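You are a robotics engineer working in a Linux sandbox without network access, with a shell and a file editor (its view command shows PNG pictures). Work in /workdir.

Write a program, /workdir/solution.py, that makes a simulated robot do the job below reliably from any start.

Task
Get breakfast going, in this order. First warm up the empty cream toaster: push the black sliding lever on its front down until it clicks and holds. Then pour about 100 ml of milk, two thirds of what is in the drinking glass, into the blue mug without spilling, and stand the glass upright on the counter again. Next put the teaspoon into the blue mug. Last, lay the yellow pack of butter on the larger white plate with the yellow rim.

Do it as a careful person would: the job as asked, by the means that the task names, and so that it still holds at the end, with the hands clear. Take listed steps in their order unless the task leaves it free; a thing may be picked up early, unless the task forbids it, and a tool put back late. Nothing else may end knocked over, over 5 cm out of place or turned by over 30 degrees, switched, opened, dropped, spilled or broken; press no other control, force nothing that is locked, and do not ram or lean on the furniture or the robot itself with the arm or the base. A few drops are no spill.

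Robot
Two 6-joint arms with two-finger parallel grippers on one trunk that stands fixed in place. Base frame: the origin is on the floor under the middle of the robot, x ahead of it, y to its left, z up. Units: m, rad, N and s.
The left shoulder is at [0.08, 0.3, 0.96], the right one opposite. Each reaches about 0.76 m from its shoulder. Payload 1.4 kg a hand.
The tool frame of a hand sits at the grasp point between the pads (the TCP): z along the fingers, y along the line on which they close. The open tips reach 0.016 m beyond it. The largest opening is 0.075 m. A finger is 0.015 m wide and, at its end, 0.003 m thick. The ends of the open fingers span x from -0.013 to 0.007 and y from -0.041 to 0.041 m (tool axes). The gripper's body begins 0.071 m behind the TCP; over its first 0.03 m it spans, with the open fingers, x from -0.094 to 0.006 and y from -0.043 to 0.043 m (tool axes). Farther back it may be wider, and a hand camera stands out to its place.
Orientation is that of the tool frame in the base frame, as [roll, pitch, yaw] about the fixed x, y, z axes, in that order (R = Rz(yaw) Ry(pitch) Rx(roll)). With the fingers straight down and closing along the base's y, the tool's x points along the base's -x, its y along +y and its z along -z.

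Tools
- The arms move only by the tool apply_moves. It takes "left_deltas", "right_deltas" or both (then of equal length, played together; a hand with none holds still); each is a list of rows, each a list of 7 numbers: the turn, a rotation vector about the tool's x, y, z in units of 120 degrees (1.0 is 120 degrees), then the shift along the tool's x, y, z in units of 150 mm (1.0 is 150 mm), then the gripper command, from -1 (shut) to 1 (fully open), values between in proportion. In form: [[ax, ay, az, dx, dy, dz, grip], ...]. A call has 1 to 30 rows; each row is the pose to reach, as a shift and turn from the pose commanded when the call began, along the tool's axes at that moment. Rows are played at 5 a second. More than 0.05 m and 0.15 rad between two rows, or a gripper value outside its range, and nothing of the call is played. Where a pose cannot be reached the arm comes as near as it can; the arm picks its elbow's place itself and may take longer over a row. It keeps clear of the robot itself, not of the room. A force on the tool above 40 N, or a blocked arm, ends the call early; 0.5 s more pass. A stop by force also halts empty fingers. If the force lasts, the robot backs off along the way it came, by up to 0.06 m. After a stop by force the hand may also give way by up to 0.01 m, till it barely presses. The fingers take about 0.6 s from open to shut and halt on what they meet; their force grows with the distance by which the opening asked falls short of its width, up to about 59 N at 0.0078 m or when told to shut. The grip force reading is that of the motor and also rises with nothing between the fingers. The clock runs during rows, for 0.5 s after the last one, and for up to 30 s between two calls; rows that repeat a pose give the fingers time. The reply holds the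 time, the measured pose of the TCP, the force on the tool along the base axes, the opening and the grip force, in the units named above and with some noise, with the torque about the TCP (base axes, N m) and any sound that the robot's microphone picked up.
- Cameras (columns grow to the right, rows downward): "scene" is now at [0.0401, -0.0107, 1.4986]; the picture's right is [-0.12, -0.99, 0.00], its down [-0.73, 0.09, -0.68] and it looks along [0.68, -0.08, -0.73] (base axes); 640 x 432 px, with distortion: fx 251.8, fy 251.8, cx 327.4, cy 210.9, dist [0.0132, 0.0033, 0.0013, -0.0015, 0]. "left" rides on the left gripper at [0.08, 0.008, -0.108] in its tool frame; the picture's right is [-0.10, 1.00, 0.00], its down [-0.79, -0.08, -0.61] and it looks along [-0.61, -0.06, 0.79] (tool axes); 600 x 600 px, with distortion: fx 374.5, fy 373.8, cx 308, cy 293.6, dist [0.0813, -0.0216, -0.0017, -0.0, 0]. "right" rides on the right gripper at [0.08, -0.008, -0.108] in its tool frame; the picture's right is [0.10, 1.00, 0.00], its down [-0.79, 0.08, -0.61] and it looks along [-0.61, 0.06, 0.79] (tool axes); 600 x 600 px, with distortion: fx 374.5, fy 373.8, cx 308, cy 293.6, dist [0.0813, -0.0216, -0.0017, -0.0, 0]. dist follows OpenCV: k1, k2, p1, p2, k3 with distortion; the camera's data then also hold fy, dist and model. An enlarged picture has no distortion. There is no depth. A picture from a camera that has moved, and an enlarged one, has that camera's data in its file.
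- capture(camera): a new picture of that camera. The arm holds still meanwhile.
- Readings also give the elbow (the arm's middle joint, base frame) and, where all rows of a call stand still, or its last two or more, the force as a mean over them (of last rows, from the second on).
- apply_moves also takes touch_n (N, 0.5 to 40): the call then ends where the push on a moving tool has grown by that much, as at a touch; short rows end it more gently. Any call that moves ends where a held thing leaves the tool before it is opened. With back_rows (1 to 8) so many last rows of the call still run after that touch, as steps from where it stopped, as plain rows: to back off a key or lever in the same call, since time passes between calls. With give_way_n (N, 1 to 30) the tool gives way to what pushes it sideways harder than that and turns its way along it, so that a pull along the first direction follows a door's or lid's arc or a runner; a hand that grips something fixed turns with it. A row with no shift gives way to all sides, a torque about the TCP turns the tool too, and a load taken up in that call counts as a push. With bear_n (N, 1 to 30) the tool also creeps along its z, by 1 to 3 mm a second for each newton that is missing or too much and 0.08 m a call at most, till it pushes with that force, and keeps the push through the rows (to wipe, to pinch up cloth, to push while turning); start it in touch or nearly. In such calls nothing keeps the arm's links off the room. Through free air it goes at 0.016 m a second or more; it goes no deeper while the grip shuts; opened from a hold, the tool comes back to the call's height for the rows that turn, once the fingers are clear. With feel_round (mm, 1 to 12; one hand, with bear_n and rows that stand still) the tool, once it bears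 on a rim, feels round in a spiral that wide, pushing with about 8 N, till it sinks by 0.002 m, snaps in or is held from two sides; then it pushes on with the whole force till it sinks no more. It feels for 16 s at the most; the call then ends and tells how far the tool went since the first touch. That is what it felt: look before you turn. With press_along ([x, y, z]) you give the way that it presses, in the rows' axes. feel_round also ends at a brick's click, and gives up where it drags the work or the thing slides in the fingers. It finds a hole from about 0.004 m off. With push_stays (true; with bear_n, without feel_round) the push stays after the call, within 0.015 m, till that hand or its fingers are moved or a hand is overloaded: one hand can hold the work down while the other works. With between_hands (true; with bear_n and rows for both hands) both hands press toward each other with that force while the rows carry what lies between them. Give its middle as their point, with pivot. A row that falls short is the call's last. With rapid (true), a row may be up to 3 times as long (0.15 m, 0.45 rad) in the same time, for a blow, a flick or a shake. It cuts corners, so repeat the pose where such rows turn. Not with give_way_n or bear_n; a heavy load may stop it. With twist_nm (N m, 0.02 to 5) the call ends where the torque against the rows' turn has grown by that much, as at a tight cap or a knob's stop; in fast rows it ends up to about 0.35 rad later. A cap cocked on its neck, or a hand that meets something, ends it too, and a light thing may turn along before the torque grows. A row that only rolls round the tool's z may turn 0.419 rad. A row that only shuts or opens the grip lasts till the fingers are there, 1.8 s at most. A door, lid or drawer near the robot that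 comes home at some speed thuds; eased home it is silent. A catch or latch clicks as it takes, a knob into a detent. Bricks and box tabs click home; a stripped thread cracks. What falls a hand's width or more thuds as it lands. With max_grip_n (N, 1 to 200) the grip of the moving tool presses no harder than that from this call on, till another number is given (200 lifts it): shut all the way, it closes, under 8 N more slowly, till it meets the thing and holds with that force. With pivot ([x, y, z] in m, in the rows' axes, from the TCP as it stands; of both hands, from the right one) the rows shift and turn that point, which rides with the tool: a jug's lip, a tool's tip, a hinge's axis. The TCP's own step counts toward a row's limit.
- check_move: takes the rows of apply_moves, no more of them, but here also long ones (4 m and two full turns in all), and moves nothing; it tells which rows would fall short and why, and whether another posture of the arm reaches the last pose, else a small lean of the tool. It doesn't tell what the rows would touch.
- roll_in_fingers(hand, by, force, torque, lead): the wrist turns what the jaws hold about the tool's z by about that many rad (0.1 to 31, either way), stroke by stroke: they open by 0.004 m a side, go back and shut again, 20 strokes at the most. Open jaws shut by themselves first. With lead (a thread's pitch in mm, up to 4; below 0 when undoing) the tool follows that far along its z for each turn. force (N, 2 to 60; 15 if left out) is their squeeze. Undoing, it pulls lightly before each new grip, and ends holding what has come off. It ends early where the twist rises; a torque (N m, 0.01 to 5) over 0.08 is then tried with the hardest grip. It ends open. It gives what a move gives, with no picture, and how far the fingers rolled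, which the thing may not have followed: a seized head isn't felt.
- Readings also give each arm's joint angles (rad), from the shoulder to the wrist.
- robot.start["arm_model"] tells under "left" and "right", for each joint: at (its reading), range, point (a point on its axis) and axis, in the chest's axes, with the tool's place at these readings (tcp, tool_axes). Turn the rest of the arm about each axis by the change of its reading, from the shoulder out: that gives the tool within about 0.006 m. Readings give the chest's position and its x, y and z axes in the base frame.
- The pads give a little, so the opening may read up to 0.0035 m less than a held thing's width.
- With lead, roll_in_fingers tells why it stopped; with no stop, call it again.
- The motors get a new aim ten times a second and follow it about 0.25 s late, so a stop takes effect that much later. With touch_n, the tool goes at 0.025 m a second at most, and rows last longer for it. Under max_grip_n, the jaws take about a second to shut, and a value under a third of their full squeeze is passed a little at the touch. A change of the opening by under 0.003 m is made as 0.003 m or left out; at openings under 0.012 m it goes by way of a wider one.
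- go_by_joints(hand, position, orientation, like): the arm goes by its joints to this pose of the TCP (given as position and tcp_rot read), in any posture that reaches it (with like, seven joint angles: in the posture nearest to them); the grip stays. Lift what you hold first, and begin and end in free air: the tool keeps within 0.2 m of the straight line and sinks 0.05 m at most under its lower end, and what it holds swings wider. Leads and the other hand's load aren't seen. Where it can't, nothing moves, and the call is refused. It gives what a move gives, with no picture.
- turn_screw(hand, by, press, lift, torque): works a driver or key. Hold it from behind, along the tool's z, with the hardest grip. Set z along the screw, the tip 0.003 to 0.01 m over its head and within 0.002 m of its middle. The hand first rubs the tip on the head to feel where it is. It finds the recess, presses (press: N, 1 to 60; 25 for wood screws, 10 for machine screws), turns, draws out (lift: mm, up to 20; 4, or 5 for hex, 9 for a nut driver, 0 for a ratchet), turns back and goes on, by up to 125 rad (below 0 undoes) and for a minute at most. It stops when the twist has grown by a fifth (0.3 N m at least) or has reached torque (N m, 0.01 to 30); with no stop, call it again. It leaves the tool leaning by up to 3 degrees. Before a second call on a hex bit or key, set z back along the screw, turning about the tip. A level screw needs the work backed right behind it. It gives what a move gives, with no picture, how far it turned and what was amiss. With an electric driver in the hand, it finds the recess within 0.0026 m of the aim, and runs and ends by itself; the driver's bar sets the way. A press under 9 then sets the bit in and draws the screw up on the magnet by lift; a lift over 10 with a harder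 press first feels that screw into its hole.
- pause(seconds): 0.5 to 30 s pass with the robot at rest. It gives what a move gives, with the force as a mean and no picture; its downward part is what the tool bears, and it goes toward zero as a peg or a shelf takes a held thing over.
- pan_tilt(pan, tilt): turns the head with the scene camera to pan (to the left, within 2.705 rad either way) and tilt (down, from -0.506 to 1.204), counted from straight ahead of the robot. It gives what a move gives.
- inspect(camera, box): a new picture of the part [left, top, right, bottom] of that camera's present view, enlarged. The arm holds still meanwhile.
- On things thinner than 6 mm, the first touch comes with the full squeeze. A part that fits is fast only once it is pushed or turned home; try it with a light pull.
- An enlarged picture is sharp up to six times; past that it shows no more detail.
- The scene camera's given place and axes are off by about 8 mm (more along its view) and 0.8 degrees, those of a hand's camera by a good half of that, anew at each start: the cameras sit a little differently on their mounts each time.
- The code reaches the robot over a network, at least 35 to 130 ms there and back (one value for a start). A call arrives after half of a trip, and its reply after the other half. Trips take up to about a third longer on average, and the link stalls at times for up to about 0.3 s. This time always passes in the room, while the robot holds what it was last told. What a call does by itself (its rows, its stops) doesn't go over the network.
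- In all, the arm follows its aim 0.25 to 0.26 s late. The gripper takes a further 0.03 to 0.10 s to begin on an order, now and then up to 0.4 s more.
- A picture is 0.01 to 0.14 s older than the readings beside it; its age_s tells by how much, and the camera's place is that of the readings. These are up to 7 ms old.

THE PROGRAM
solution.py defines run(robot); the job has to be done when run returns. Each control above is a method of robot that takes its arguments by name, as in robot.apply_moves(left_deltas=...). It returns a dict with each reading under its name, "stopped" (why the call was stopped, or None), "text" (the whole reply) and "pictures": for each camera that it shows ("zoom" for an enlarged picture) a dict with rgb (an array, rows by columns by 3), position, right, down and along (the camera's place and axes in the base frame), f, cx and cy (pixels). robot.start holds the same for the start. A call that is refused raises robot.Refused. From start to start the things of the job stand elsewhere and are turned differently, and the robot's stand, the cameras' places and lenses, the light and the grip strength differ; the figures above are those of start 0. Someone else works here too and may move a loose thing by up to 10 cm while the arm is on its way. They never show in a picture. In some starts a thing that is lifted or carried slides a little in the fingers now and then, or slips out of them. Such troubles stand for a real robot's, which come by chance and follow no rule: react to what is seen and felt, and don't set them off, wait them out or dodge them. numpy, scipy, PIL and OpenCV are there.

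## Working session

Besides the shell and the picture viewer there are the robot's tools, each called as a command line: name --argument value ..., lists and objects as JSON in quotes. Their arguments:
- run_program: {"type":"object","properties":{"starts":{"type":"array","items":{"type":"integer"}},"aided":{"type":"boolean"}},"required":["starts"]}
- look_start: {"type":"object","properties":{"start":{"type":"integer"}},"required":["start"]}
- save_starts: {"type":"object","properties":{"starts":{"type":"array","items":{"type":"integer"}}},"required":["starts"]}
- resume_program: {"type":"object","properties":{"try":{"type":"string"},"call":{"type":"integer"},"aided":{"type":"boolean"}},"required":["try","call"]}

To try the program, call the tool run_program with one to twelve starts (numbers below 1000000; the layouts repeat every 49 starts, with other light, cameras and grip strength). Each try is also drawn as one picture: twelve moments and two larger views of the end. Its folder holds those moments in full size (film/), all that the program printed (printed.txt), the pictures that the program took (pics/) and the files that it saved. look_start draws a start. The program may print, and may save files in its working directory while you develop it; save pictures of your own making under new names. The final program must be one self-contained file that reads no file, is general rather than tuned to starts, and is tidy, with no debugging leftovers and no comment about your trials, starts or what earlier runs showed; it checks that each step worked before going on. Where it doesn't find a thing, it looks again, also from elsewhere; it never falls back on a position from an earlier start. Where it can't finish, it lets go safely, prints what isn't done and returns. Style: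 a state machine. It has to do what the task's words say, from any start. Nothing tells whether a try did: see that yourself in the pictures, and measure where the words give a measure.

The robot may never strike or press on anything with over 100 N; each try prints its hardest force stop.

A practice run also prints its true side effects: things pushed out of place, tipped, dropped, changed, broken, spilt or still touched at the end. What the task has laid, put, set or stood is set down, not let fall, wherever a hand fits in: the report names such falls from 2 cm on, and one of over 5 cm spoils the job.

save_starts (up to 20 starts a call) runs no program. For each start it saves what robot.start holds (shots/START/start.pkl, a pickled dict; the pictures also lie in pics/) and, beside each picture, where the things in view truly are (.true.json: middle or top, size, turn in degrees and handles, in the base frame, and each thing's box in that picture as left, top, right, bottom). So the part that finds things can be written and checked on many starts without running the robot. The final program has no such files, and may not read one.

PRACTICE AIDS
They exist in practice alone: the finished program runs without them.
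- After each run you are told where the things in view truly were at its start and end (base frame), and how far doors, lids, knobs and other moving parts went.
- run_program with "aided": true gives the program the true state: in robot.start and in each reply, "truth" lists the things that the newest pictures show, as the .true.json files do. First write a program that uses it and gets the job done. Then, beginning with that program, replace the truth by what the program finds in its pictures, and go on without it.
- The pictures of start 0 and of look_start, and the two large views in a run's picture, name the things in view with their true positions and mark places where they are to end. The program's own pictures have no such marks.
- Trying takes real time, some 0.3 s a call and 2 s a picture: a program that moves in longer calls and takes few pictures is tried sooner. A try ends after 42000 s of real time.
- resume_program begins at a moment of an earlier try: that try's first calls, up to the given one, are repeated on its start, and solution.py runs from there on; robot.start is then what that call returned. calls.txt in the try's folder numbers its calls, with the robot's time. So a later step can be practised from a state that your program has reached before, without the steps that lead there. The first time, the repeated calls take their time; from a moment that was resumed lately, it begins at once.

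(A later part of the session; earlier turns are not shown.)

```bash
cd /workdir && ls && wc -l src/*.py dev/*.py && cat src/00_base.py
```

```text
dev
pics
runs
shots
solution.py
src
start0
   124 src/00_base.py
   194 src/10_view.py
    42 src/20_plate.py
    53 src/21_spoon.py
   173 src/22_solids.py
    46 src/23_toaster.py
    99 src/30_kin.py
   107 src/40_room.py
   222 src/50_arm.py
   234 src/60_plans.py
   156 src/70_job.py
     7 dev/build.py
    55 dev/head.py
    53 dev/ik.py
    25 dev/kin.py
    20 dev/layouts.py
    33 dev/lib.py
    23 dev/prep.py
     6 dev/see.py
     7 dev/show.py
   153 dev/survey.py
    16 dev/tile.py
    28 dev/world.py
    37 dev/x_motion.py
    34 dev/x_rec.py
  1947 total
import cv2
import numpy as np
from scipy import ndimage, optimize
from scipy.spatial import distance
from scipy.spatial.transform import Rotation

# ---------------------------------------------------------------- sizes of the things (m)
COUNTER = 0.89
PLATE_RADIUS, PLATE_FLOOR = 0.125, 0.007
RING_RADIUS, RING_HEIGHT = 0.1137, 0.0137
MUG_RADIUS, MUG_HEIGHT, MUG_FLOOR = 0.041, 0.080, 0.005
GLASS_HEIGHT, GLASS_RADIUS = 0.110, 0.034
GLASS_FLOOR, BORE, BORE_TAPER = 0.008, 0.0281, 0.044  # the inside: its floor's height, its radius there, its widening
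BUTTER = np.array([0.100, 0.062, 0.040])
SPOON_HANDLE = np.array([[-0.069, 0.0020, 0.0032], [-0.060, 0.0012, 0.0042], [-0.040, 0.0024, 0.0037],  # along, height, half width
                         [-0.015, 0.0076, 0.0025], [0.010, 0.0116, 0.0020], [0.023, 0.0117, 0.0020]])
SPOON_BOWL = np.array([0.0468, 0.0097, 0.0137, 0.0218])  # along, height, half width, half length
SPOON_TIP = np.array([0.0686, 0.0, 0.0097])
TOASTER = np.array([0.27, 0.17, 0.19])
LEVER_TRAVEL, LEVER_TOP, LEVER_OUT = 0.076, 0.160, 0.022
OPEN, PINCH = 0.075, 0.024
FINGER = np.array([[0.016, 0.005, -0.009, 0.003], [0.0, 0.007, -0.020, 0.005], [-0.013, 0.007, -0.029, 0.008],  # z, both x, thickness
                   [-0.035, 0.008, -0.043, 0.018], [-0.055, 0.009, -0.060, 0.028], [-0.067, 0.009, -0.090, 0.030]])
RAIL = np.array([[x, y, z] for x in (0.01, -0.094) for y in (-0.07, 0.07) for z in (-0.062, -0.105)])
TIP = np.array([0.004, 0.0, 0.016])  # the corner of the fingers' ends that is nearest to the camera
UP = np.array([0.0, 0.0, 1.0])


class Trouble(Exception):
    """A step did not work."""


# ---------------------------------------------------------------- geometry
def unit(v):
    v = np.asarray(v, float)
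    return v / np.linalg.norm(v, axis=-1, keepdims=True)


def turn(vector):
    return Rotation.from_rotvec(np.asarray(vector, float)).as_matrix()


def turn_vector(R):
    return Rotation.from_matrix(R).as_rotvec()


def pose(position=(0, 0, 0), R=np.eye(3)):
    position, R = np.asarray(position, float), np.asarray(R)
    T = np.zeros(np.broadcast_shapes(position.shape[:-1], R.shape[:-2]) + (4, 4))
    T[..., :3, :3], T[..., :3, 3], T[..., 3, 3] = R, position, 1
    return T


def carry(T, points):
    """Points given in frame T, in the frame that T is given in."""
    return np.asarray(points, float) @ np.swapaxes(T[..., :3, :3], -1, -2) + (T[..., None, :3, 3] if T.ndim > 2 else T[:3, 3])


def nudged(T, step):
    """T shifted by step[:3] and turned about its origin by step[3:], both in base axes."""
    return pose(T[:3, 3] + step[:3], turn(step[3:]) @ T[:3, :3])


def shifted(T, shift):
    return pose(shift) @ T


def inverse(T):
    return np.linalg.inv(T)


def between(first, second):
    """The step that nudges the first pose into the second."""
    return np.concatenate([second[:3, 3] - first[:3, 3], turn_vector(second[:3, :3] @ first[:3, :3].T)])


def combinations(*choices):
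    """Each choice as a flat array, over all their combinations."""
    return [grid.ravel() for grid in np.meshgrid(*choices, indexing="ij")]


def degrees(first, last, step):
    return np.radians(np.arange(first, last + step / 2, step))


def heading(angle):
    return np.stack([np.cos(angle), np.sin(angle), np.zeros_like(angle)], -1)


def bearing(v):
    return np.arctan2(v[..., 1], v[..., 0])


def wrap(angle):
    return (angle + np.pi) % (2 * np.pi) - np.pi


def on_counter(xy, height=0.0):
    return np.array([xy[0], xy[1], COUNTER + height])


def lying(x):
    """A frame on the counter from its place and bearing."""
    return pose(on_counter(x), turn(UP * x[2]))


def simplex(cost, x, steps):
    corners = np.asarray(x, float) + np.vstack([np.zeros(len(x)), np.diag(steps)])
    return optimize.minimize(cost, x, method="Nelder-Mead", options=dict(initial_simplex=corners, xatol=1e-4, fatol=1e-3))


def circle(radius, height=0.0, count=72):
    return radius * heading(np.arange(count) * 2 * np.pi / count) + height * UP


def tool_axes(azimuth, dip, roll=0.0):
    """Fingers point toward azimuth and dip below the level; without roll the camera is on the lower side."""
    azimuth, dip, roll = np.broadcast_arrays(*(np.asarray(a, float) for a in (azimuth, dip, roll)))
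    z = heading(azimuth) * np.cos(dip)[..., None] - UP * np.sin(dip)[..., None]
    y = heading(azimuth + np.pi / 2)
    x = np.cross(y, z)
    c, s = np.cos(roll)[..., None], np.sin(roll)[..., None]
    return np.stack([c * x + s * y, c * y - s * x, z], -1)
```

```bash
cd /workdir && cat src/10_view.py src/20_plate.py src/21_spoon.py
```

```text
# ---------------------------------------------------------------- pictures
class View:
    """A picture without distortion, and the pose of its camera."""

    def __init__(self, picture):
        self.K = np.array([[picture["f"], 0, picture["cx"]], [0, picture.get("fy", picture["f"]), picture["cy"]], [0, 0, 1.0]])
        self.rgb = np.ascontiguousarray(picture["rgb"][..., :3])
        self.free = np.ones(self.rgb.shape[:2], bool)
        if "dist" in picture:
            size = self.rgb.shape[1::-1]
            maps = cv2.initUndistortRectifyMap(self.K, np.array(picture["dist"], float), None, self.K, size, cv2.CV_32FC1)
            self.rgb = cv2.remap(self.rgb, *maps, cv2.INTER_CUBIC, borderMode=cv2.BORDER_REPLICATE)
            self.free = cv2.remap(self.free.astype(np.uint8), *maps, cv2.INTER_NEAREST) > 0
        axes = np.column_stack([picture[k] for k in ("right", "down", "along")])
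        self.T = pose(picture["position"], Rotation.from_matrix(axes).as_matrix())
        self.grey = cv2.cvtColor(self.rgb, cv2.COLOR_RGB2GRAY).astype(np.float32)

    @property
    def eye(self):
        return self.T[:3, 3]

    def project(self, points, T=None):
        T = self.T if T is None else T
        local = (np.asarray(points, float) - T[:3, 3]) @ T[:3, :3]
        return (local @ self.K.T)[..., :2] / np.maximum(local[..., 2:], 1e-4)

    def rays(self, pixels):
        pixels = np.asarray(pixels, float)
        flat = (pixels - self.K[:2, 2]) / np.diag(self.K)[:2]
        return unit(np.concatenate([flat, np.ones_like(flat[..., :1])], -1) @ self.T[:3, :3].T)

    def drop(self, pixels, height=0.0):
        """Where the pixels' rays meet the level plane at this height over the counter."""
        rays = self.rays(pixels)
        return self.eye + rays * (COUNTER + height - self.eye[2]) / np.minimum(rays[..., 2:], -1e-3)

    def pixel_size(self, point):
        return (np.asarray(point) - self.eye) @ self.T[:3, 2] / self.K[0, 0]

    def shows(self, pixels):
        return sample(self.free.astype(np.float32), pixels) > 0.99

    def silhouette(self, points, grow=0):
        """The pixels that a convex solid covers."""
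        points = points[(points - self.eye) @ self.T[:3, 2] > 0.005]
        mask = np.zeros(self.free.shape, np.uint8)
        if len(points) > 2:
            cv2.fillConvexPoly(mask, cv2.convexHull(np.int32(self.project(points).clip(-2e4, 2e4))), 1)
        return cv2.dilate(mask, np.ones((2 * grow + 1,) * 2)) > 0

    def hide(self, parts, grow):
        for part in parts:
            self.free &= ~self.silhouette(part, grow)

    def tint(self, name):
        """How yellow or blue each pixel is, whatever the brightness."""
        r, g, b = np.moveaxis(cv2.GaussianBlur(self.rgb.astype(np.float32), (0, 0), 0.8), -1, 0)
        lead = np.minimum(r, 1.3 * g) - b - 1.5 * np.maximum(r - 1.45 * g, 0) if name == "yellow" else b - r
        return lead / (np.maximum(np.maximum(r, g), b) + 12)


def sample(image, pixels):
    """The image's values at these (column, row) places; 0 outside."""
    pixels = np.asarray(pixels, np.float32)
    flat = np.clip(pixels.reshape(-1, 2), -1e4, 1e4)
    flat = np.concatenate([flat, np.zeros((-len(flat) % 1024, 2), np.float32)]).reshape(-1, 1024, 2)
    values = cv2.remap(image, flat, None, cv2.INTER_LINEAR).reshape((-1,) + image.shape[2:])
    return values[:pixels.size // 2].reshape(pixels.shape[:-1] + image.shape[2:])


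def blur(image, sigma):
    return cv2.GaussianBlur(image, (0, 0), sigma)


def blobs(mask, least):
    """The mask's connected parts of at least so many pixels, largest first."""
    count, labels, stats, _ = cv2.connectedComponentsWithStats(mask.astype(np.uint8))
    order = 1 + np.argsort(-stats[1:, cv2.CC_STAT_AREA])
    return [labels == k for k in order[:12] if stats[k, cv2.CC_STAT_AREA] >= least]


def pixels_of(mask):
    return np.argwhere(mask)[:, ::-1].astype(float)


class Grid:
    """A raster over a rectangle of the counter: rows along x, columns along y."""

    def __init__(self, low, high, cell):
        self.low, self.cell = np.array(low, float), cell
        self.shape = tuple(np.round((np.array(high) - low) / cell).astype(int))

    def place(self, cells, height=0.0):
        xy = self.low + np.asarray(cells, float) * self.cell
        return np.concatenate([xy, np.full(xy.shape[:-1] + (1,), COUNTER + height)], -1)

    def points(self, height=0.0):
        return self.place(np.moveaxis(np.indices(self.shape), 0, -1), height)

    def draw(self, view, image, height=0.0):
        """The image of a view as seen from above, and where that is valid."""
        pixels = view.project(self.points(height))
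        return sample(image, pixels), view.shows(pixels)


# ---------------------------------------------------------------- the counter's pattern as a map
def speckle(grey, valid):
    weight = valid.astype(np.float32)
    mean = lambda image, sigma: blur(image * weight, sigma) / (blur(weight, sigma) + 1e-4)
    detail = mean(grey, 0.8) - mean(grey, 5)
    return weight * detail / np.sqrt(mean(detail ** 2, 8) + 9)


class CounterMap:
    """The stone's pattern as the head sees it; a hand's camera finds its true pose against it."""

    PATCH = 16

    def __init__(self, views):
        self.grid = Grid((0.34, -0.80), (0.95, 0.65), 0.001)
        grey, best = np.zeros(self.grid.shape, np.float32), np.zeros(self.grid.shape)
        for view in views:
            layer, valid = self.grid.draw(view, view.grey)
            rank = ndimage.distance_transform_edt(valid)
            grey[rank > best] = layer[rank > best]
            best = np.maximum(best, rank)
        self.pattern = speckle(grey, best > 0)
        rough = (blur(np.abs(self.pattern), 2) > 0.35).astype(np.float32)
        self.stony = cv2.blur(rough, (2 * self.PATCH,) * 2) > 0.85
        self.stone = cv2.morphologyEx((cv2.blur(rough, (9, 9)) > 0.7).astype(np.float32), cv2.MORPH_OPEN, np.ones((21, 21)))
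        self.eye = views[0].eye

    def matches(self, view, reach, least):
        """Points of the map and the pixels that show them."""
        low = np.maximum(view.eye[:2] - 0.45, self.grid.low)
        corner = np.round((low - self.grid.low) / self.grid.cell).astype(int)
        end = np.minimum(corner + 900, self.grid.shape)
        part = Grid(self.grid.place(corner)[:2], self.grid.place(end)[:2], self.grid.cell)
        height = view.eye[2] - COUNTER
        layer, valid = part.draw(view, blur(view.grey, max(0.5, 0.12 / max(height, 0.05))))
        valid &= np.linalg.norm(part.points() - view.eye, axis=-1) < 5 * height
        seen, n = speckle(layer, valid), self.PATCH
        whole = cv2.erode(valid.astype(np.uint8), np.ones((2 * n + 1,) * 2), borderValue=0)
        whole &= self.stony[corner[0]:end[0], corner[1]:end[1]]
        stride = int(np.clip(np.sqrt(whole.sum() / 200), 6, 30))
        padded = np.pad(self.pattern, reach + n)
        found = []
        for i, j in np.argwhere(whole[::stride, ::stride]) * stride:
            patch = seen[i - n:i + n + 1, j - n:j + n + 1]
            a, b = corner + (i, j)
            window = padded[a:a + 2 * (reach + n) + 1, b:b + 2 * (reach + n) + 1]
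            score = cv2.matchTemplate(window, patch, cv2.TM_CCOEFF_NORMED)
            _, top, _, (v, u) = cv2.minMaxLoc(score)
            if top < least or patch.std() < 0.6 or min(u, v) < 1 or max(u, v) > 2 * reach - 1:
                continue
            fine = [0.5 * (p - q) / min(p + q - 2 * top, -1e-6) for p, q in ((score[u - 1, v], score[u + 1, v]), (score[u, v - 1], score[u, v + 1]))]
            found.append([i, j, i + u - reach + fine[0], j + v - reach + fine[1]])
        found = np.array(found).reshape(-1, 4)
        return part.place(found[:, 2:]), view.project(part.place(found[:, :2]))

    def locate(self, view):
        """Corrects the view's pose; tells whether the pattern was recognised."""
        first = view.T

        def misfit(step, points, pixels):
            view.T = nudged(first, step)
            miss = (view.drop(pixels) - points)[:, :2] * (view.eye[2] - COUNTER) / np.linalg.norm(points - view.eye, axis=1)[:, None]
            return np.concatenate([miss.ravel() / 0.0004, step[:3] / 0.02, step[3:] / 0.08])

        def settle(step):
            for reach, least in ((50, 0.42), (20, 0.42), (8, 0.45), (4, 0.5)):
                view.T = nudged(first, step)
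                points, pixels = self.matches(view, reach, least)
                if len(points) < 8:
                    return None
                seen = view.drop(pixels)[:, :2] * 1000
                good = cv2.estimateAffine2D(seen, points[:, :2] * 1000, ransacReprojThreshold=1.2 + reach / 12)[1].ravel() > 0
                if good.sum() < 7:
                    return None
                step = optimize.least_squares(misfit, step, args=(points[good], pixels[good]), loss="soft_l1", x_scale=0.01).x
            good = np.hypot(*misfit(step, points, pixels)[:-6].reshape(-1, 2).T) < 2.5
            if good.sum() < max(20, 0.6 * len(good)) or np.linalg.norm(step[:3]) > 0.08 or np.linalg.norm(step[3:]) > 0.2:
                return None
            return step if np.linalg.eigvalsh(np.cov(points[good, :2].T))[0] > 0.012 ** 2 else None

        for axis, lean in ((0, 0), (0, 0.06), (0, -0.06), (2, 0.06), (2, -0.06)):
            step = settle(np.concatenate([np.zeros(3), lean * first[:3, axis]]))
            if step is not None:
                view.T = nudged(first, step)
                return True
        view.T = first
        return False


# ---------------------------------------------------------------- finding things
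def ring_points(view, centre):
    """Pixels along the middle of the plate's yellow ring."""
    tint, radii = view.tint("yellow"), RING_RADIUS + np.linspace(-0.022, 0.022, 45)
    pixels = view.project(np.stack([circle(r, RING_HEIGHT, 96) for r in radii], 1) + on_counter(centre))
    weight = (sample(tint, pixels) - 0.3).clip(0, 0.15) / 0.15
    width = weight.sum(1)
    good = view.shows(pixels).all(1) & (width > 8) & (width < 26) & (weight[:, [0, -1]].sum(1) == 0)
    return (pixels * weight[..., None]).sum(1)[good] / width[good, None]


def find_plate(view):
    """The middle of the plate with the yellow rim."""
    grid = Grid((0.25, -0.9), (1.0, 0.8), 0.004)
    yellow = (grid.draw(view, view.tint("yellow"), RING_HEIGHT)[0] > 0.35).astype(np.float32)
    radius = np.hypot(*(np.indices((71, 71)) - 35)) * grid.cell
    ring, inside = np.abs(radius - RING_RADIUS) < 0.005, radius < RING_RADIUS - 0.018
    score = cv2.filter2D(yellow, -1, ring / ring.sum() - inside / inside.sum(), borderType=cv2.BORDER_CONSTANT)
    if score.max() < 0.4:
        return None
    centre = grid.place(np.unravel_index(score.argmax(), score.shape))[:2]
    points = view.drop(ring_points(view, centre), RING_HEIGHT)[:, :2]
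    if len(points) < 25:
        return None
    misfit = lambda c: np.linalg.norm(points - c, axis=1) - RING_RADIUS
    return on_counter(optimize.least_squares(misfit, centre, loss="soft_l1", f_scale=0.001).x)


def seat_head(view, plate):
    """The step that corrects the head camera's tilt and height, so that the plate's ring is round and true to size."""
    first, pixels = view.T, ring_points(view, plate)

    def misfit(x):
        view.T = nudged(first, np.array([0, 0, *x[2:], 0]))
        miss = np.linalg.norm(view.drop(pixels, RING_HEIGHT)[:, :2] - x[:2], axis=1) - RING_RADIUS
        return np.concatenate([miss / 0.0006, x[2:] / [0.008, 0.012, 0.012]])

    x = optimize.least_squares(misfit, [*plate[:2], 0, 0, 0], loss="soft_l1", x_scale=0.01).x
    view.T = first
    return np.array([0, 0, *x[2:], 0])


def spoon_outline(grow=0.0):
    """Points round the handle and the bowl in the spoon's frame: x toward the bowl, origin on the counter."""
    along = np.linspace(SPOON_HANDLE[0, 0] - grow, SPOON_HANDLE[-1, 0] - grow, 30)
    height, half = (np.interp(along, SPOON_HANDLE[:, 0], SPOON_HANDLE[:, k]) for k in (1, 2))
    handle = np.concatenate([np.column_stack([along, side * (half + grow), height]) for side in (1, -1)])
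    handle = np.concatenate([handle, [[along[0], y, height[0]] for y in np.array([-0.5, 0, 0.5]) * (half[0] + grow)] * 2])
    bowl = circle(1, 0, 44) * [SPOON_BOWL[3] + grow, SPOON_BOWL[2] + grow, 0] + [SPOON_BOWL[0], 0, SPOON_BOWL[1]]
    return handle, bowl[(np.abs(bowl[:, 1]) > 0.002 + grow) | (bowl[:, 0] > SPOON_BOWL[0])]


def sharpness(view):
    """Polished steel shows much finer detail than the stone does."""
    grey = blur(view.grey, 0.6)
    detail = np.abs(grey - blur(grey, 1.3)) / (blur(grey, 12) + 10)
    return np.tanh(blur(detail, 0.8) / 0.05) * view.free


def find_spoon(view, near, reach):
    """The frame of the spoon that lies within reach of a point, and how clearly it shows."""
    sharp = sharpness(view)
    sharp[cv2.dilate((blur((view.tint("yellow") > 0.4).astype(np.float32), 4) > 0.45).astype(np.uint8), np.ones((9, 9))) > 0] = 0
    inner, outer = spoon_outline(), spoon_outline(0.007)
    grid = Grid(np.array(near[:2]) - reach - 0.09, np.array(near[:2]) + reach + 0.09, 0.002)
    layer = grid.draw(view, blur(sharp, 0.002 / view.pixel_size(near)), 0.008)[0]
    rim, size = 45, np.array(grid.shape) - 90
    mean_at = lambda points, R: np.mean([layer[i:i + size[0], j:j + size[1]] for i, j in np.round(points @ R.T / grid.cell).astype(int)[:, :2] + rim], 0)
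    spine = np.linspace([-0.066, 0, 0], [0.018, 0, 0], 18)
    parts = [spine[:6], spine[6:12], spine[12:]] + np.array_split(spoon_outline(-0.003)[1][::2], 4)
    around = np.concatenate(spoon_outline(0.011))[::3]
    seeds = []
    for yaw in np.radians(np.arange(0, 360, 5)):
        R = turn(UP * yaw)
        values = np.array([mean_at(part, R) for part in parts])
        score = values.mean(0) + values.min(0) - 2 * mean_at(around, R)
        cell = np.array(np.unravel_index(score.argmax(), score.shape))
        seeds.append((score.max(), *grid.place(cell + rim)[:2], yaw))

    def contrast(x, image):
        T = lying(x)
        on, off = ([sample(image, view.project(carry(T, points))).mean() for points in shape] for shape in (inner, outer))
        return -np.mean(on) + np.mean(off) + 0.5 * abs(on[0] - off[0] - on[1] + off[1]) / 2

    found = []
    for seed in sorted(seeds, reverse=True)[:6]:
        x = np.array(seed[1:])
        for image, step in ((blur(sharp, 0.001 / view.pixel_size(near)), 0.003), (sharp, 0.001)):
            best = simplex(lambda x: contrast(x, image), x, [step, step, 15 * step])
            x = best.x
        found.append((-best.fun, *x))
    best = max(found)
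    return lying(best[1:]), best[0]
```

```bash
cd /workdir && cat src/22_solids.py src/23_toaster.py src/30_kin.py
```

```text
def hull_of(pixels):
    """The convex hull's corners, and the outward normals of the sides that begin at them."""
    corners = pixels[cv2.convexHull(pixels.astype(np.float32), returnPoints=False).ravel()]
    sides = np.roll(corners, -1, 0) - corners
    return corners, unit(np.column_stack([sides[:, 1], -sides[:, 0]]) + 1e-9)


def fit_solid(view, shape, x, scale, strength, reaches=(0.016, 0.008, 0.004, 0.002)):
    """Moves a convex solid, given by its points shape(x), till its outline lies on the picture's edges.

    Returns x and the share of the outline that is borne out."""
    x, share = np.array(x, float), 0.0
    for reach in reaches:
        points = shape(x)
        if ((points - view.eye) @ view.T[:3, 2]).min() < 0.02:
            return x, 0.0
        corners, normals = hull_of(view.project(points))
        ends = np.vstack([corners, corners[:1]])
        run = np.concatenate([[0], np.cumsum(np.linalg.norm(np.diff(ends, axis=0), axis=1))])
        at = (np.arange(120) + 0.5) / 120 * run[-1]
        spots = np.column_stack([np.interp(at, run, ends[:, k]) for k in (0, 1)])
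        normals = normals[np.searchsorted(run, at) - 1]
        metre = 1 / view.pixel_size(points.mean(0))
        offsets = np.arange(-reach * metre - 8, reach * metre + 2.1, 0.5)
        lines = spots[:, None] + offsets[:, None] * normals[:, None]
        edge = (strength(lines) * view.shows(lines + 2 * normals[:, None]) * view.shows(lines))[:, 16:-4]
        visible = view.shows(spots + 3 * normals)
        found = visible & (edge.max(1) > 1)
        edge = edge * np.exp(-0.5 * (offsets[16:-4] / (reach * metre)) ** 2)
        hits = lines[np.arange(120), 16 + edge.argmax(1)][found]
        if len(hits) < 20:
            return x, 0.0

        def misfit(step):
            corners, normals = hull_of(view.project(shape(x + step * scale)))
            return np.concatenate([(hits @ normals.T - (corners * normals).sum(1)).max(1) / (reach * metre / 4), 0.3 * step])

        best = optimize.least_squares(misfit, np.zeros(len(x)), loss="cauchy", max_nfev=15, diff_step=1e-3)
        x = x + best.x * scale
        share = (np.abs(best.fun[:len(hits)]) * reach / 4 < 0.0012).sum() / max(visible.sum(), 80)
    return x, share


def falling(image, least):
    """Edge strength for fit_solid: the image's value drops on the way out."""
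    return lambda lines: -ndimage.gaussian_filter1d(sample(image, lines), 2, order=1, axis=1) / least


def thick_spots(view, mask, height, least, most):
    """Middles of the parts of a mask whose inscribed circle has a radius within these bounds."""
    depth = cv2.distanceTransform(np.pad(mask.astype(np.uint8), 1), cv2.DIST_L2, 5)[1:-1, 1:-1]
    spots = []
    for _ in range(8):
        _, radius, _, middle = cv2.minMaxLoc(depth)
        place = view.drop(middle, height)
        if radius < 4:
            break
        if least < radius * view.pixel_size(place) < most and 0.3 < place[0] < 0.95 and abs(place[1]) < 0.8:
            spots.append(place[:2])
        cv2.circle(depth, middle, int(1.6 * radius), 0, -1)
    return spots


def filled(mask):
    """The mask with the holes of its parts closed."""
    return ndimage.binary_fill_holes(cv2.morphologyEx(mask.astype(np.uint8), cv2.MORPH_CLOSE, np.ones((5, 5))))


def mug_shape(x):
    return np.vstack([circle(MUG_RADIUS - 0.002, 0.002, 40), circle(MUG_RADIUS, MUG_HEIGHT - 0.001, 40)]) + on_counter(x)


def find_mug(view, hints=()):
    """The blue mug's foot, and the bearings that its handle may have."""
    tint = view.tint("blue")
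    blue = (tint > 0.27) & view.free
    seeds = [foot[:2] for foot in hints]
    for part in blobs(blue, 400)[:2]:
        body = cv2.fillConvexPoly(np.zeros(blue.shape, np.uint8), cv2.convexHull(pixels_of(part).astype(np.int32)), 1)
        seeds += thick_spots(view, body, MUG_HEIGHT / 2, 0.02, 0.07)[:1]
    found = [fit_solid(view, mug_shape, seed, 0.02, falling(tint, 0.02)) for seed in seeds]
    found = [(x, share) for x, share in found if share and blue[view.silhouette(mug_shape(x)) & view.free].mean() > 0.3]
    x, share = max(found, key=lambda f: f[1], default=(None, 0))
    if share < 0.45:
        return None
    return on_counter(x), handle_bearings(view, x, blue)


def handle_bearings(view, foot, blue):
    """The bearings that the mug's handle may have: one where it stands out from the body, else all those that don't."""
    loop = [(0.052, 0.068), (0.06, 0.068), (0.068, 0.065), (0.075, 0.056), (0.075, 0.044), (0.07, 0.033), (0.06, 0.025), (0.052, 0.023)]
    pixels = view.project(np.stack([circle(*spot, 36) for spot in loop], 1) + on_counter(foot))
    telling = sample((view.free & ~view.silhouette(mug_shape(foot), 2)).astype(np.float32), pixels) > 0.99
    hit = sample(cv2.dilate(blue.astype(np.float32), np.ones((5, 5))), pixels) > 0.5
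    score = (telling * np.where(hit, 1, -1)).sum(1)
    bearings = np.arange(36) * np.pi / 18
    return bearings[score >= (score.max() if score.max() >= 2 else -1)]


def butter_points(rounding=0.004):
    """The pack's rounded corners in the frame of its underside."""
    signs, ways = np.column_stack(combinations(*[[-1, 1]] * 3)), unit(np.column_stack(combinations(*[[0, 1]] * 3))[1:-1])
    return (signs[:, None] * (BUTTER / 2 - rounding + (rounding - 0.0003) * ways)).reshape(-1, 3) + BUTTER[2] / 2 * UP


def find_butter(view, lift=0.0):
    """The frame of the butter's underside: x along its length."""
    tint = view.tint("yellow")
    yellow = cv2.morphologyEx(((tint > 0.4) & view.free).astype(np.uint8), cv2.MORPH_CLOSE, np.ones((5, 5)))
    for hole in blobs(filled(yellow) & (yellow == 0), 1):
        if hole.sum() * view.pixel_size(view.drop(pixels_of(hole).mean(0), 0.04)) ** 2 < 0.0015:
            yellow[hole] = 1
    corners = butter_points() + lift * UP
    shape, edge, found = lambda x: carry(lying(x), corners), falling(tint, 0.025), []
    for seed in thick_spots(view, yellow, lift + BUTTER[2] / 2, 0.017, 0.06)[:3]:
        for yaw in np.radians([0, 45, 90, 135]):
            found.append(fit_solid(view, shape, [*seed, yaw], np.array([0.02, 0.02, 0.5]), edge, (0.02, 0.016, 0.008, 0.004, 0.002)))
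    x, share = max(found, key=lambda f: f[1], default=(None, 0))
    return (shifted(lying(x), lift * UP), share) if share > 0.55 else None


def milk_shape(depth):
    """The column of milk in the frame of the glass's foot."""
    return np.vstack([circle(BORE, GLASS_FLOOR, 40), circle(BORE + BORE_TAPER * depth, GLASS_FLOOR + depth, 40)])


def first_edge(view):
    """Edge strength for fit_solid: the first change of colour on the way out of an even patch."""
    image = view.rgb.astype(np.float32)

    def strength(lines):
        values = sample(image, lines)
        change = np.linalg.norm(ndimage.gaussian_filter1d(values, 2, order=1, axis=1), axis=-1)
        behind = np.roll(ndimage.uniform_filter1d(change, 10, axis=1), 10, axis=1)
        return np.sqrt(np.maximum(change / (behind + 1.0) - 1, 0))

    return strength


def find_glass(view, hints=()):
    """The glass's foot and the depth of the milk in it."""
    grey = blur(view.grey, 1.0)
    rough = np.sqrt(np.maximum(blur(grey ** 2, 3) - blur(grey, 3) ** 2, 0)) / (blur(grey, 3) + 1)
    colour = blur(view.rgb.astype(np.float32), 2)
    pale = (np.ptp(colour, axis=-1) < 0.28 * colour.max(-1)) & (grey > 0.9 * np.median(grey)) & view.free
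    even = filled(cv2.morphologyEx((pale & (rough < 0.06)).astype(np.uint8), cv2.MORPH_CLOSE, np.ones((9, 9))) & pale)
    shape, found = lambda x: milk_shape(abs(x[2])) + on_counter(x), []
    seeds = [[*seed, depth] for seed in thick_spots(view, even, 0.035, 0.012, 0.042) for depth in (0.025, 0.055)]
    for seed in [[*foot[:2], depth] for foot, depth in hints] + seeds:
        x, share = fit_solid(view, shape, seed, 0.02, first_edge(view), (0.012, 0.008, 0.004, 0.002))
        if share > 0.4 and 0.004 < x[2] < 0.09:
            found.append((share * pale[view.silhouette(shape(x)) & view.free].mean() ** 2, *x))
    best = max(found, default=(0,))
    return (on_counter(best[1:]), best[3], best[0]) if best[0] > 0.45 else None



def refit_glass(view, frame, axis, depth):
    """The frame of a held glass that may have slid, or turned about the fingers' axis, and the depth of its milk."""
    def moved(x):
        hinge = pose(frame[:3, 3] + 0.06 * frame[:3, 2])
        return shifted(hinge @ pose(R=turn(axis * x[3])) @ inverse(hinge) @ frame, x[:3])

    def shape(x):
        T, points = moved(x), milk_shape(abs(x[4]))
        points[40:, 2] -= points[40:, :2] @ T[2, :2] / T[2, 2]
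        return carry(T, points)

    scale, edge = np.array([0.005, 0.005, 0.01, 0.04, 0.02]), first_edge(view)
    seeds = [[0, 0, -slid, 0, guess] for slid in (0, 0.012) for guess in (depth, depth + 0.012, depth / 2)]
    x, share = max((fit_solid(view, shape, seed, scale, edge, (0.012, 0.008, 0.004, 0.002)) for seed in seeds), key=lambda fit: fit[1])
    return (moved(x), abs(x[4]), share) if share > 0.6 else None


def toaster_marks():
    """For the slot, the dial and the button: points on them and on the cream beside them. The toaster's x is out of its front."""
    marks = [([[0, 0, h] for h in heights], [[0, y, h] for h in heights for y in (-0.008, 0.008)]) for heights in ((0.1, 0.11), (0.118, 0.126))]
    ring = circle(1, 0, 8)[:, [2, 0, 1]]
    marks.append((0.008 * ring + [0.001, 0.0295, 0.037], 0.017 * ring[:5] + [0, 0.0295, 0.037]))
    marks.append((0.003 * ring + [0, -0.030, 0.037], 0.011 * ring + [0, -0.030, 0.037]))
    return marks


def contrast_of(view, image, marks, T):
    """How much darker each mark is than what is beside it, with the marks carried by the frames T."""
    levels = [[sample(image, view.project(carry(T, points))) for points in mark] for mark in marks]
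    return np.array([(np.sort(light)[..., :3].mean(-1) - dark.mean(-1)) / (light.mean(-1) + 20) for dark, light in levels])


def find_toaster(view):
    """The frame on the counter under the slot of the toaster's lever."""
    marks, image = toaster_marks(), blur(view.grey, 1.0)
    x, y, yaw = combinations(np.arange(0.5, 0.86, 0.005), np.arange(-0.1, 0.5, 0.003), degrees(150, 210, 20))
    frames = pose(np.column_stack([x, y, np.full(len(x), COUNTER)]), turn(np.outer(yaw, UP)))
    contrast = contrast_of(view, blur(view.grey, 0.002 / view.pixel_size(on_counter((0.68, 0.2), 0.1))), marks, frames)
    best = (contrast.min(0) + contrast.mean(0)).argmax()
    toaster, contrast = seat_toaster([view], frames[best])
    return toaster if contrast > 0.35 else None


def seat_toaster(views, toaster):
    """The toaster's frame that fits its marks best, and the contrast of the faintest one in the first view."""
    marks, x = toaster_marks(), np.array([*toaster[:2, 3], bearing(toaster[:3, 0])])
    for width in (0.004, 0.002):
        images = [blur(view.grey, width / view.pixel_size(toaster[:3, 3] + 0.1 * UP)) for view in views]
        shown = [[mark for mark in marks if view.shows(view.project(carry(toaster, mark[1]))).all()] or marks for view in views]
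        cost = lambda x: -sum(contrast_of(*seen, lying(x)).sum() for seen in zip(views, images, shown))
        x = simplex(cost, x, [width, width, 0.1]).x
    return lying(x), contrast_of(views[0], views[0].grey, shown[0], lying(x)).min()


def lever_drop(view, toaster):
    """How far the lever is down, or None if it doesn't show."""
    drops = np.arange(-0.01, LEVER_TRAVEL + 0.012, 0.001)
    knob = [[x, y, LEVER_TOP + h] for y in (-0.01, 0.01) for x, h in ((0.002, -0.001), (0.01, -0.001), (0.018, -0.003), (0.02, -0.009))]
    beside = [[0.01, y, LEVER_TOP + h] for y in (-0.025, 0.025) for h in (0.002, -0.003, -0.008)]
    contrast = contrast_of(view, view.grey, [(knob, beside)], pose(np.outer(-drops, UP)) @ toaster)[0]
    return np.median(drops[contrast > 0.9 * contrast.max()]) if contrast.max() > 0.3 else None

# ---------------------------------------------------------------- the arm's geometry
class Kinematics:
    """Closed-form kinematics of one arm, with its lengths taken from the robot's own model."""

    STIFFNESS = np.array([80, 80, 80, 11, 11, 11])  # N m / rad

    def __init__(self, model, chest):
        used = [0, 1, 3, 4, 5, 6]
        self.points, self.axes = np.array(model["point"])[used] + chest, unit(np.array(model["axis"])[used])
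        self.at, self.range = np.array(model["at"])[used], np.array(model["range"])[used]
        self.home = pose(np.array(model["tcp"]) + chest, Rotation.from_matrix(np.array(model["tool_axes"]).T).as_matrix())
        P, R, tcp = self.points, self.home[:3, :3], self.home[:3, 3]
        self.base = np.array([P[0, 0], P[0, 1], P[1, 2]])
        self.offset = np.linalg.norm((P[1] - P[0])[:2])
        self.upper, self.fore = np.linalg.norm(P[2] - P[1]), np.linalg.norm(P[3] - P[2])
        self.wrist = np.array([(P[5] - tcp) @ R[:, 0], 0, (P[4] - tcp) @ R[:, 2]])
        self.link = (tcp + R @ self.wrist - P[3]) @ R[:, 2]
        self.sign, self.zero = np.ones(6), np.zeros(6)
        plain = self.solve(self.home)[0]
        self.sign = np.sign([self.axes[0, 2], 1, -1, 1, self.axes[4] @ R[:, 0], self.axes[5] @ R[:, 2]])
        self.zero = self.at - self.sign * plain

    def solve(self, T):
        """Joint angles, spare reach, and points on the elbow, the forearm's end, the wrist and its motor."""
        x, y, z, tcp = (T[..., :3, k] for k in range(4))
        dot = lambda a, b: (a * b).sum(-1)
        wrist = tcp + self.wrist[0] * x + self.wrist[2] * z
        swing = bearing(wrist - self.base)
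        out, side = heading(swing), heading(swing + np.pi / 2)
        dip = np.arctan2(-z[..., 2], dot(z, out))
        link = out * np.cos(dip)[..., None] - UP * np.sin(dip)[..., None]
        axis, knuckle = np.cross(side, link), wrist - self.link * link
        far, high = dot(knuckle - self.base, out) - self.offset, knuckle[..., 2] - self.base[2]
        a, b, span = self.upper, self.fore, np.hypot(far, high)
        lift = np.arctan2(high, far) + np.arccos(np.clip((a * a + span ** 2 - b * b) / (2 * a * span), -1, 1))
        bend = np.pi - np.arccos(np.clip((a * a + b * b - span ** 2) / (2 * a * b), -1, 1))
        plain = np.stack([swing, -lift, -bend, dip + lift - bend, -np.arcsin(np.clip(dot(z, side), -1, 1)),
                          np.arctan2(-dot(y, axis), dot(x, axis))], -1)
        elbow = self.base + out * (self.offset + a * np.cos(lift))[..., None] + UP * (a * np.sin(lift))[..., None]
        return self.zero + self.sign * plain, a + b - span, np.stack([elbow, knuckle, wrist, wrist - 0.06 * axis], -2)

    def slack(self, T):
        """How far a pose is inside the arm's reach (m; 0.1 rad at a joint counts as 0.01 m)."""
        q, spare, _ = self.solve(T)
        return np.minimum(spare, 0.1 * np.minimum(q - self.range[:, 0], self.range[:, 1] - q).min(-1))

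    def chain(self, q):
        """The tool's pose, and each joint's point and axis, at these joint angles."""
        T, joints = np.eye(4), []
        for point, axis, angle in zip(self.points, self.axes, q - self.at):
            joints.append((carry(T, point), T[:3, :3] @ axis))
            R = turn(axis * angle)
            T = T @ pose(point - R @ point, R)
        return T @ self.home, joints

    def bent(self, T, by):
        """The pose after the joints have turned by so much."""
        q = self.solve(T)[0]
        return nudged(T, between(self.chain(q)[0], self.chain(q + by)[0]))

    def give(self, T, point, force):
        """How far the soft joints give to a force at a point of the tool."""
        return np.array([np.cross(axis, carry(T, point) - hinge) @ force for hinge, axis in self.chain(self.solve(T)[0])[1]]) / self.STIFFNESS


class PoseError:
    """A running estimate of how the hand's true pose differs from the motors' reading."""

    def __init__(self, kinematics):
        self.kinematics, self.state = kinematics, np.zeros(18)
        joints, hand, room = [0.007] * 3 + [0.035] * 3, [0.002] * 3 + [0.015] * 3, [0.012, 0.012, 0.004] + [0.006] * 3
        self.doubt = np.diag(np.square(joints + hand + room))

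    def effects(self, T):
        tcp, R, zero = T[:3, 3], T[:3, :3], np.zeros(3)
        joints = self.kinematics.chain(self.kinematics.solve(T)[0])[1]
        spin = lambda point, axis: np.concatenate([np.cross(axis, tcp - point), axis])
        columns = [spin(*joint) for joint in joints]
        for point, axes in ((tcp, R.T), (on_counter((0.55, 0)), np.eye(3))):
            columns += [np.concatenate([axis, zero]) for axis in axes] + [spin(point, axis) for axis in axes]
        return np.column_stack(columns)

    def true(self, read):
        return nudged(read, self.effects(read) @ self.state)

    def read(self, true):
        guess = true
        for _ in range(2):
            guess = nudged(true, -self.effects(guess) @ self.state)
        return guess

    def learn(self, read, true):
        self.doubt = self.doubt + np.diag(np.square([0.0] * 6 + [0.001] * 3 + [0.004] * 3 + [0.0] * 6))
        H = self.effects(read)
        gain = self.doubt @ H.T @ np.linalg.inv(H @ self.doubt @ H.T + np.diag(np.square([0.0003] * 3 + [0.0015] * 3)))
        self.state = self.state + gain @ (between(read, true) - H @ self.state)
        self.doubt = self.doubt - gain @ H @ self.doubt
```

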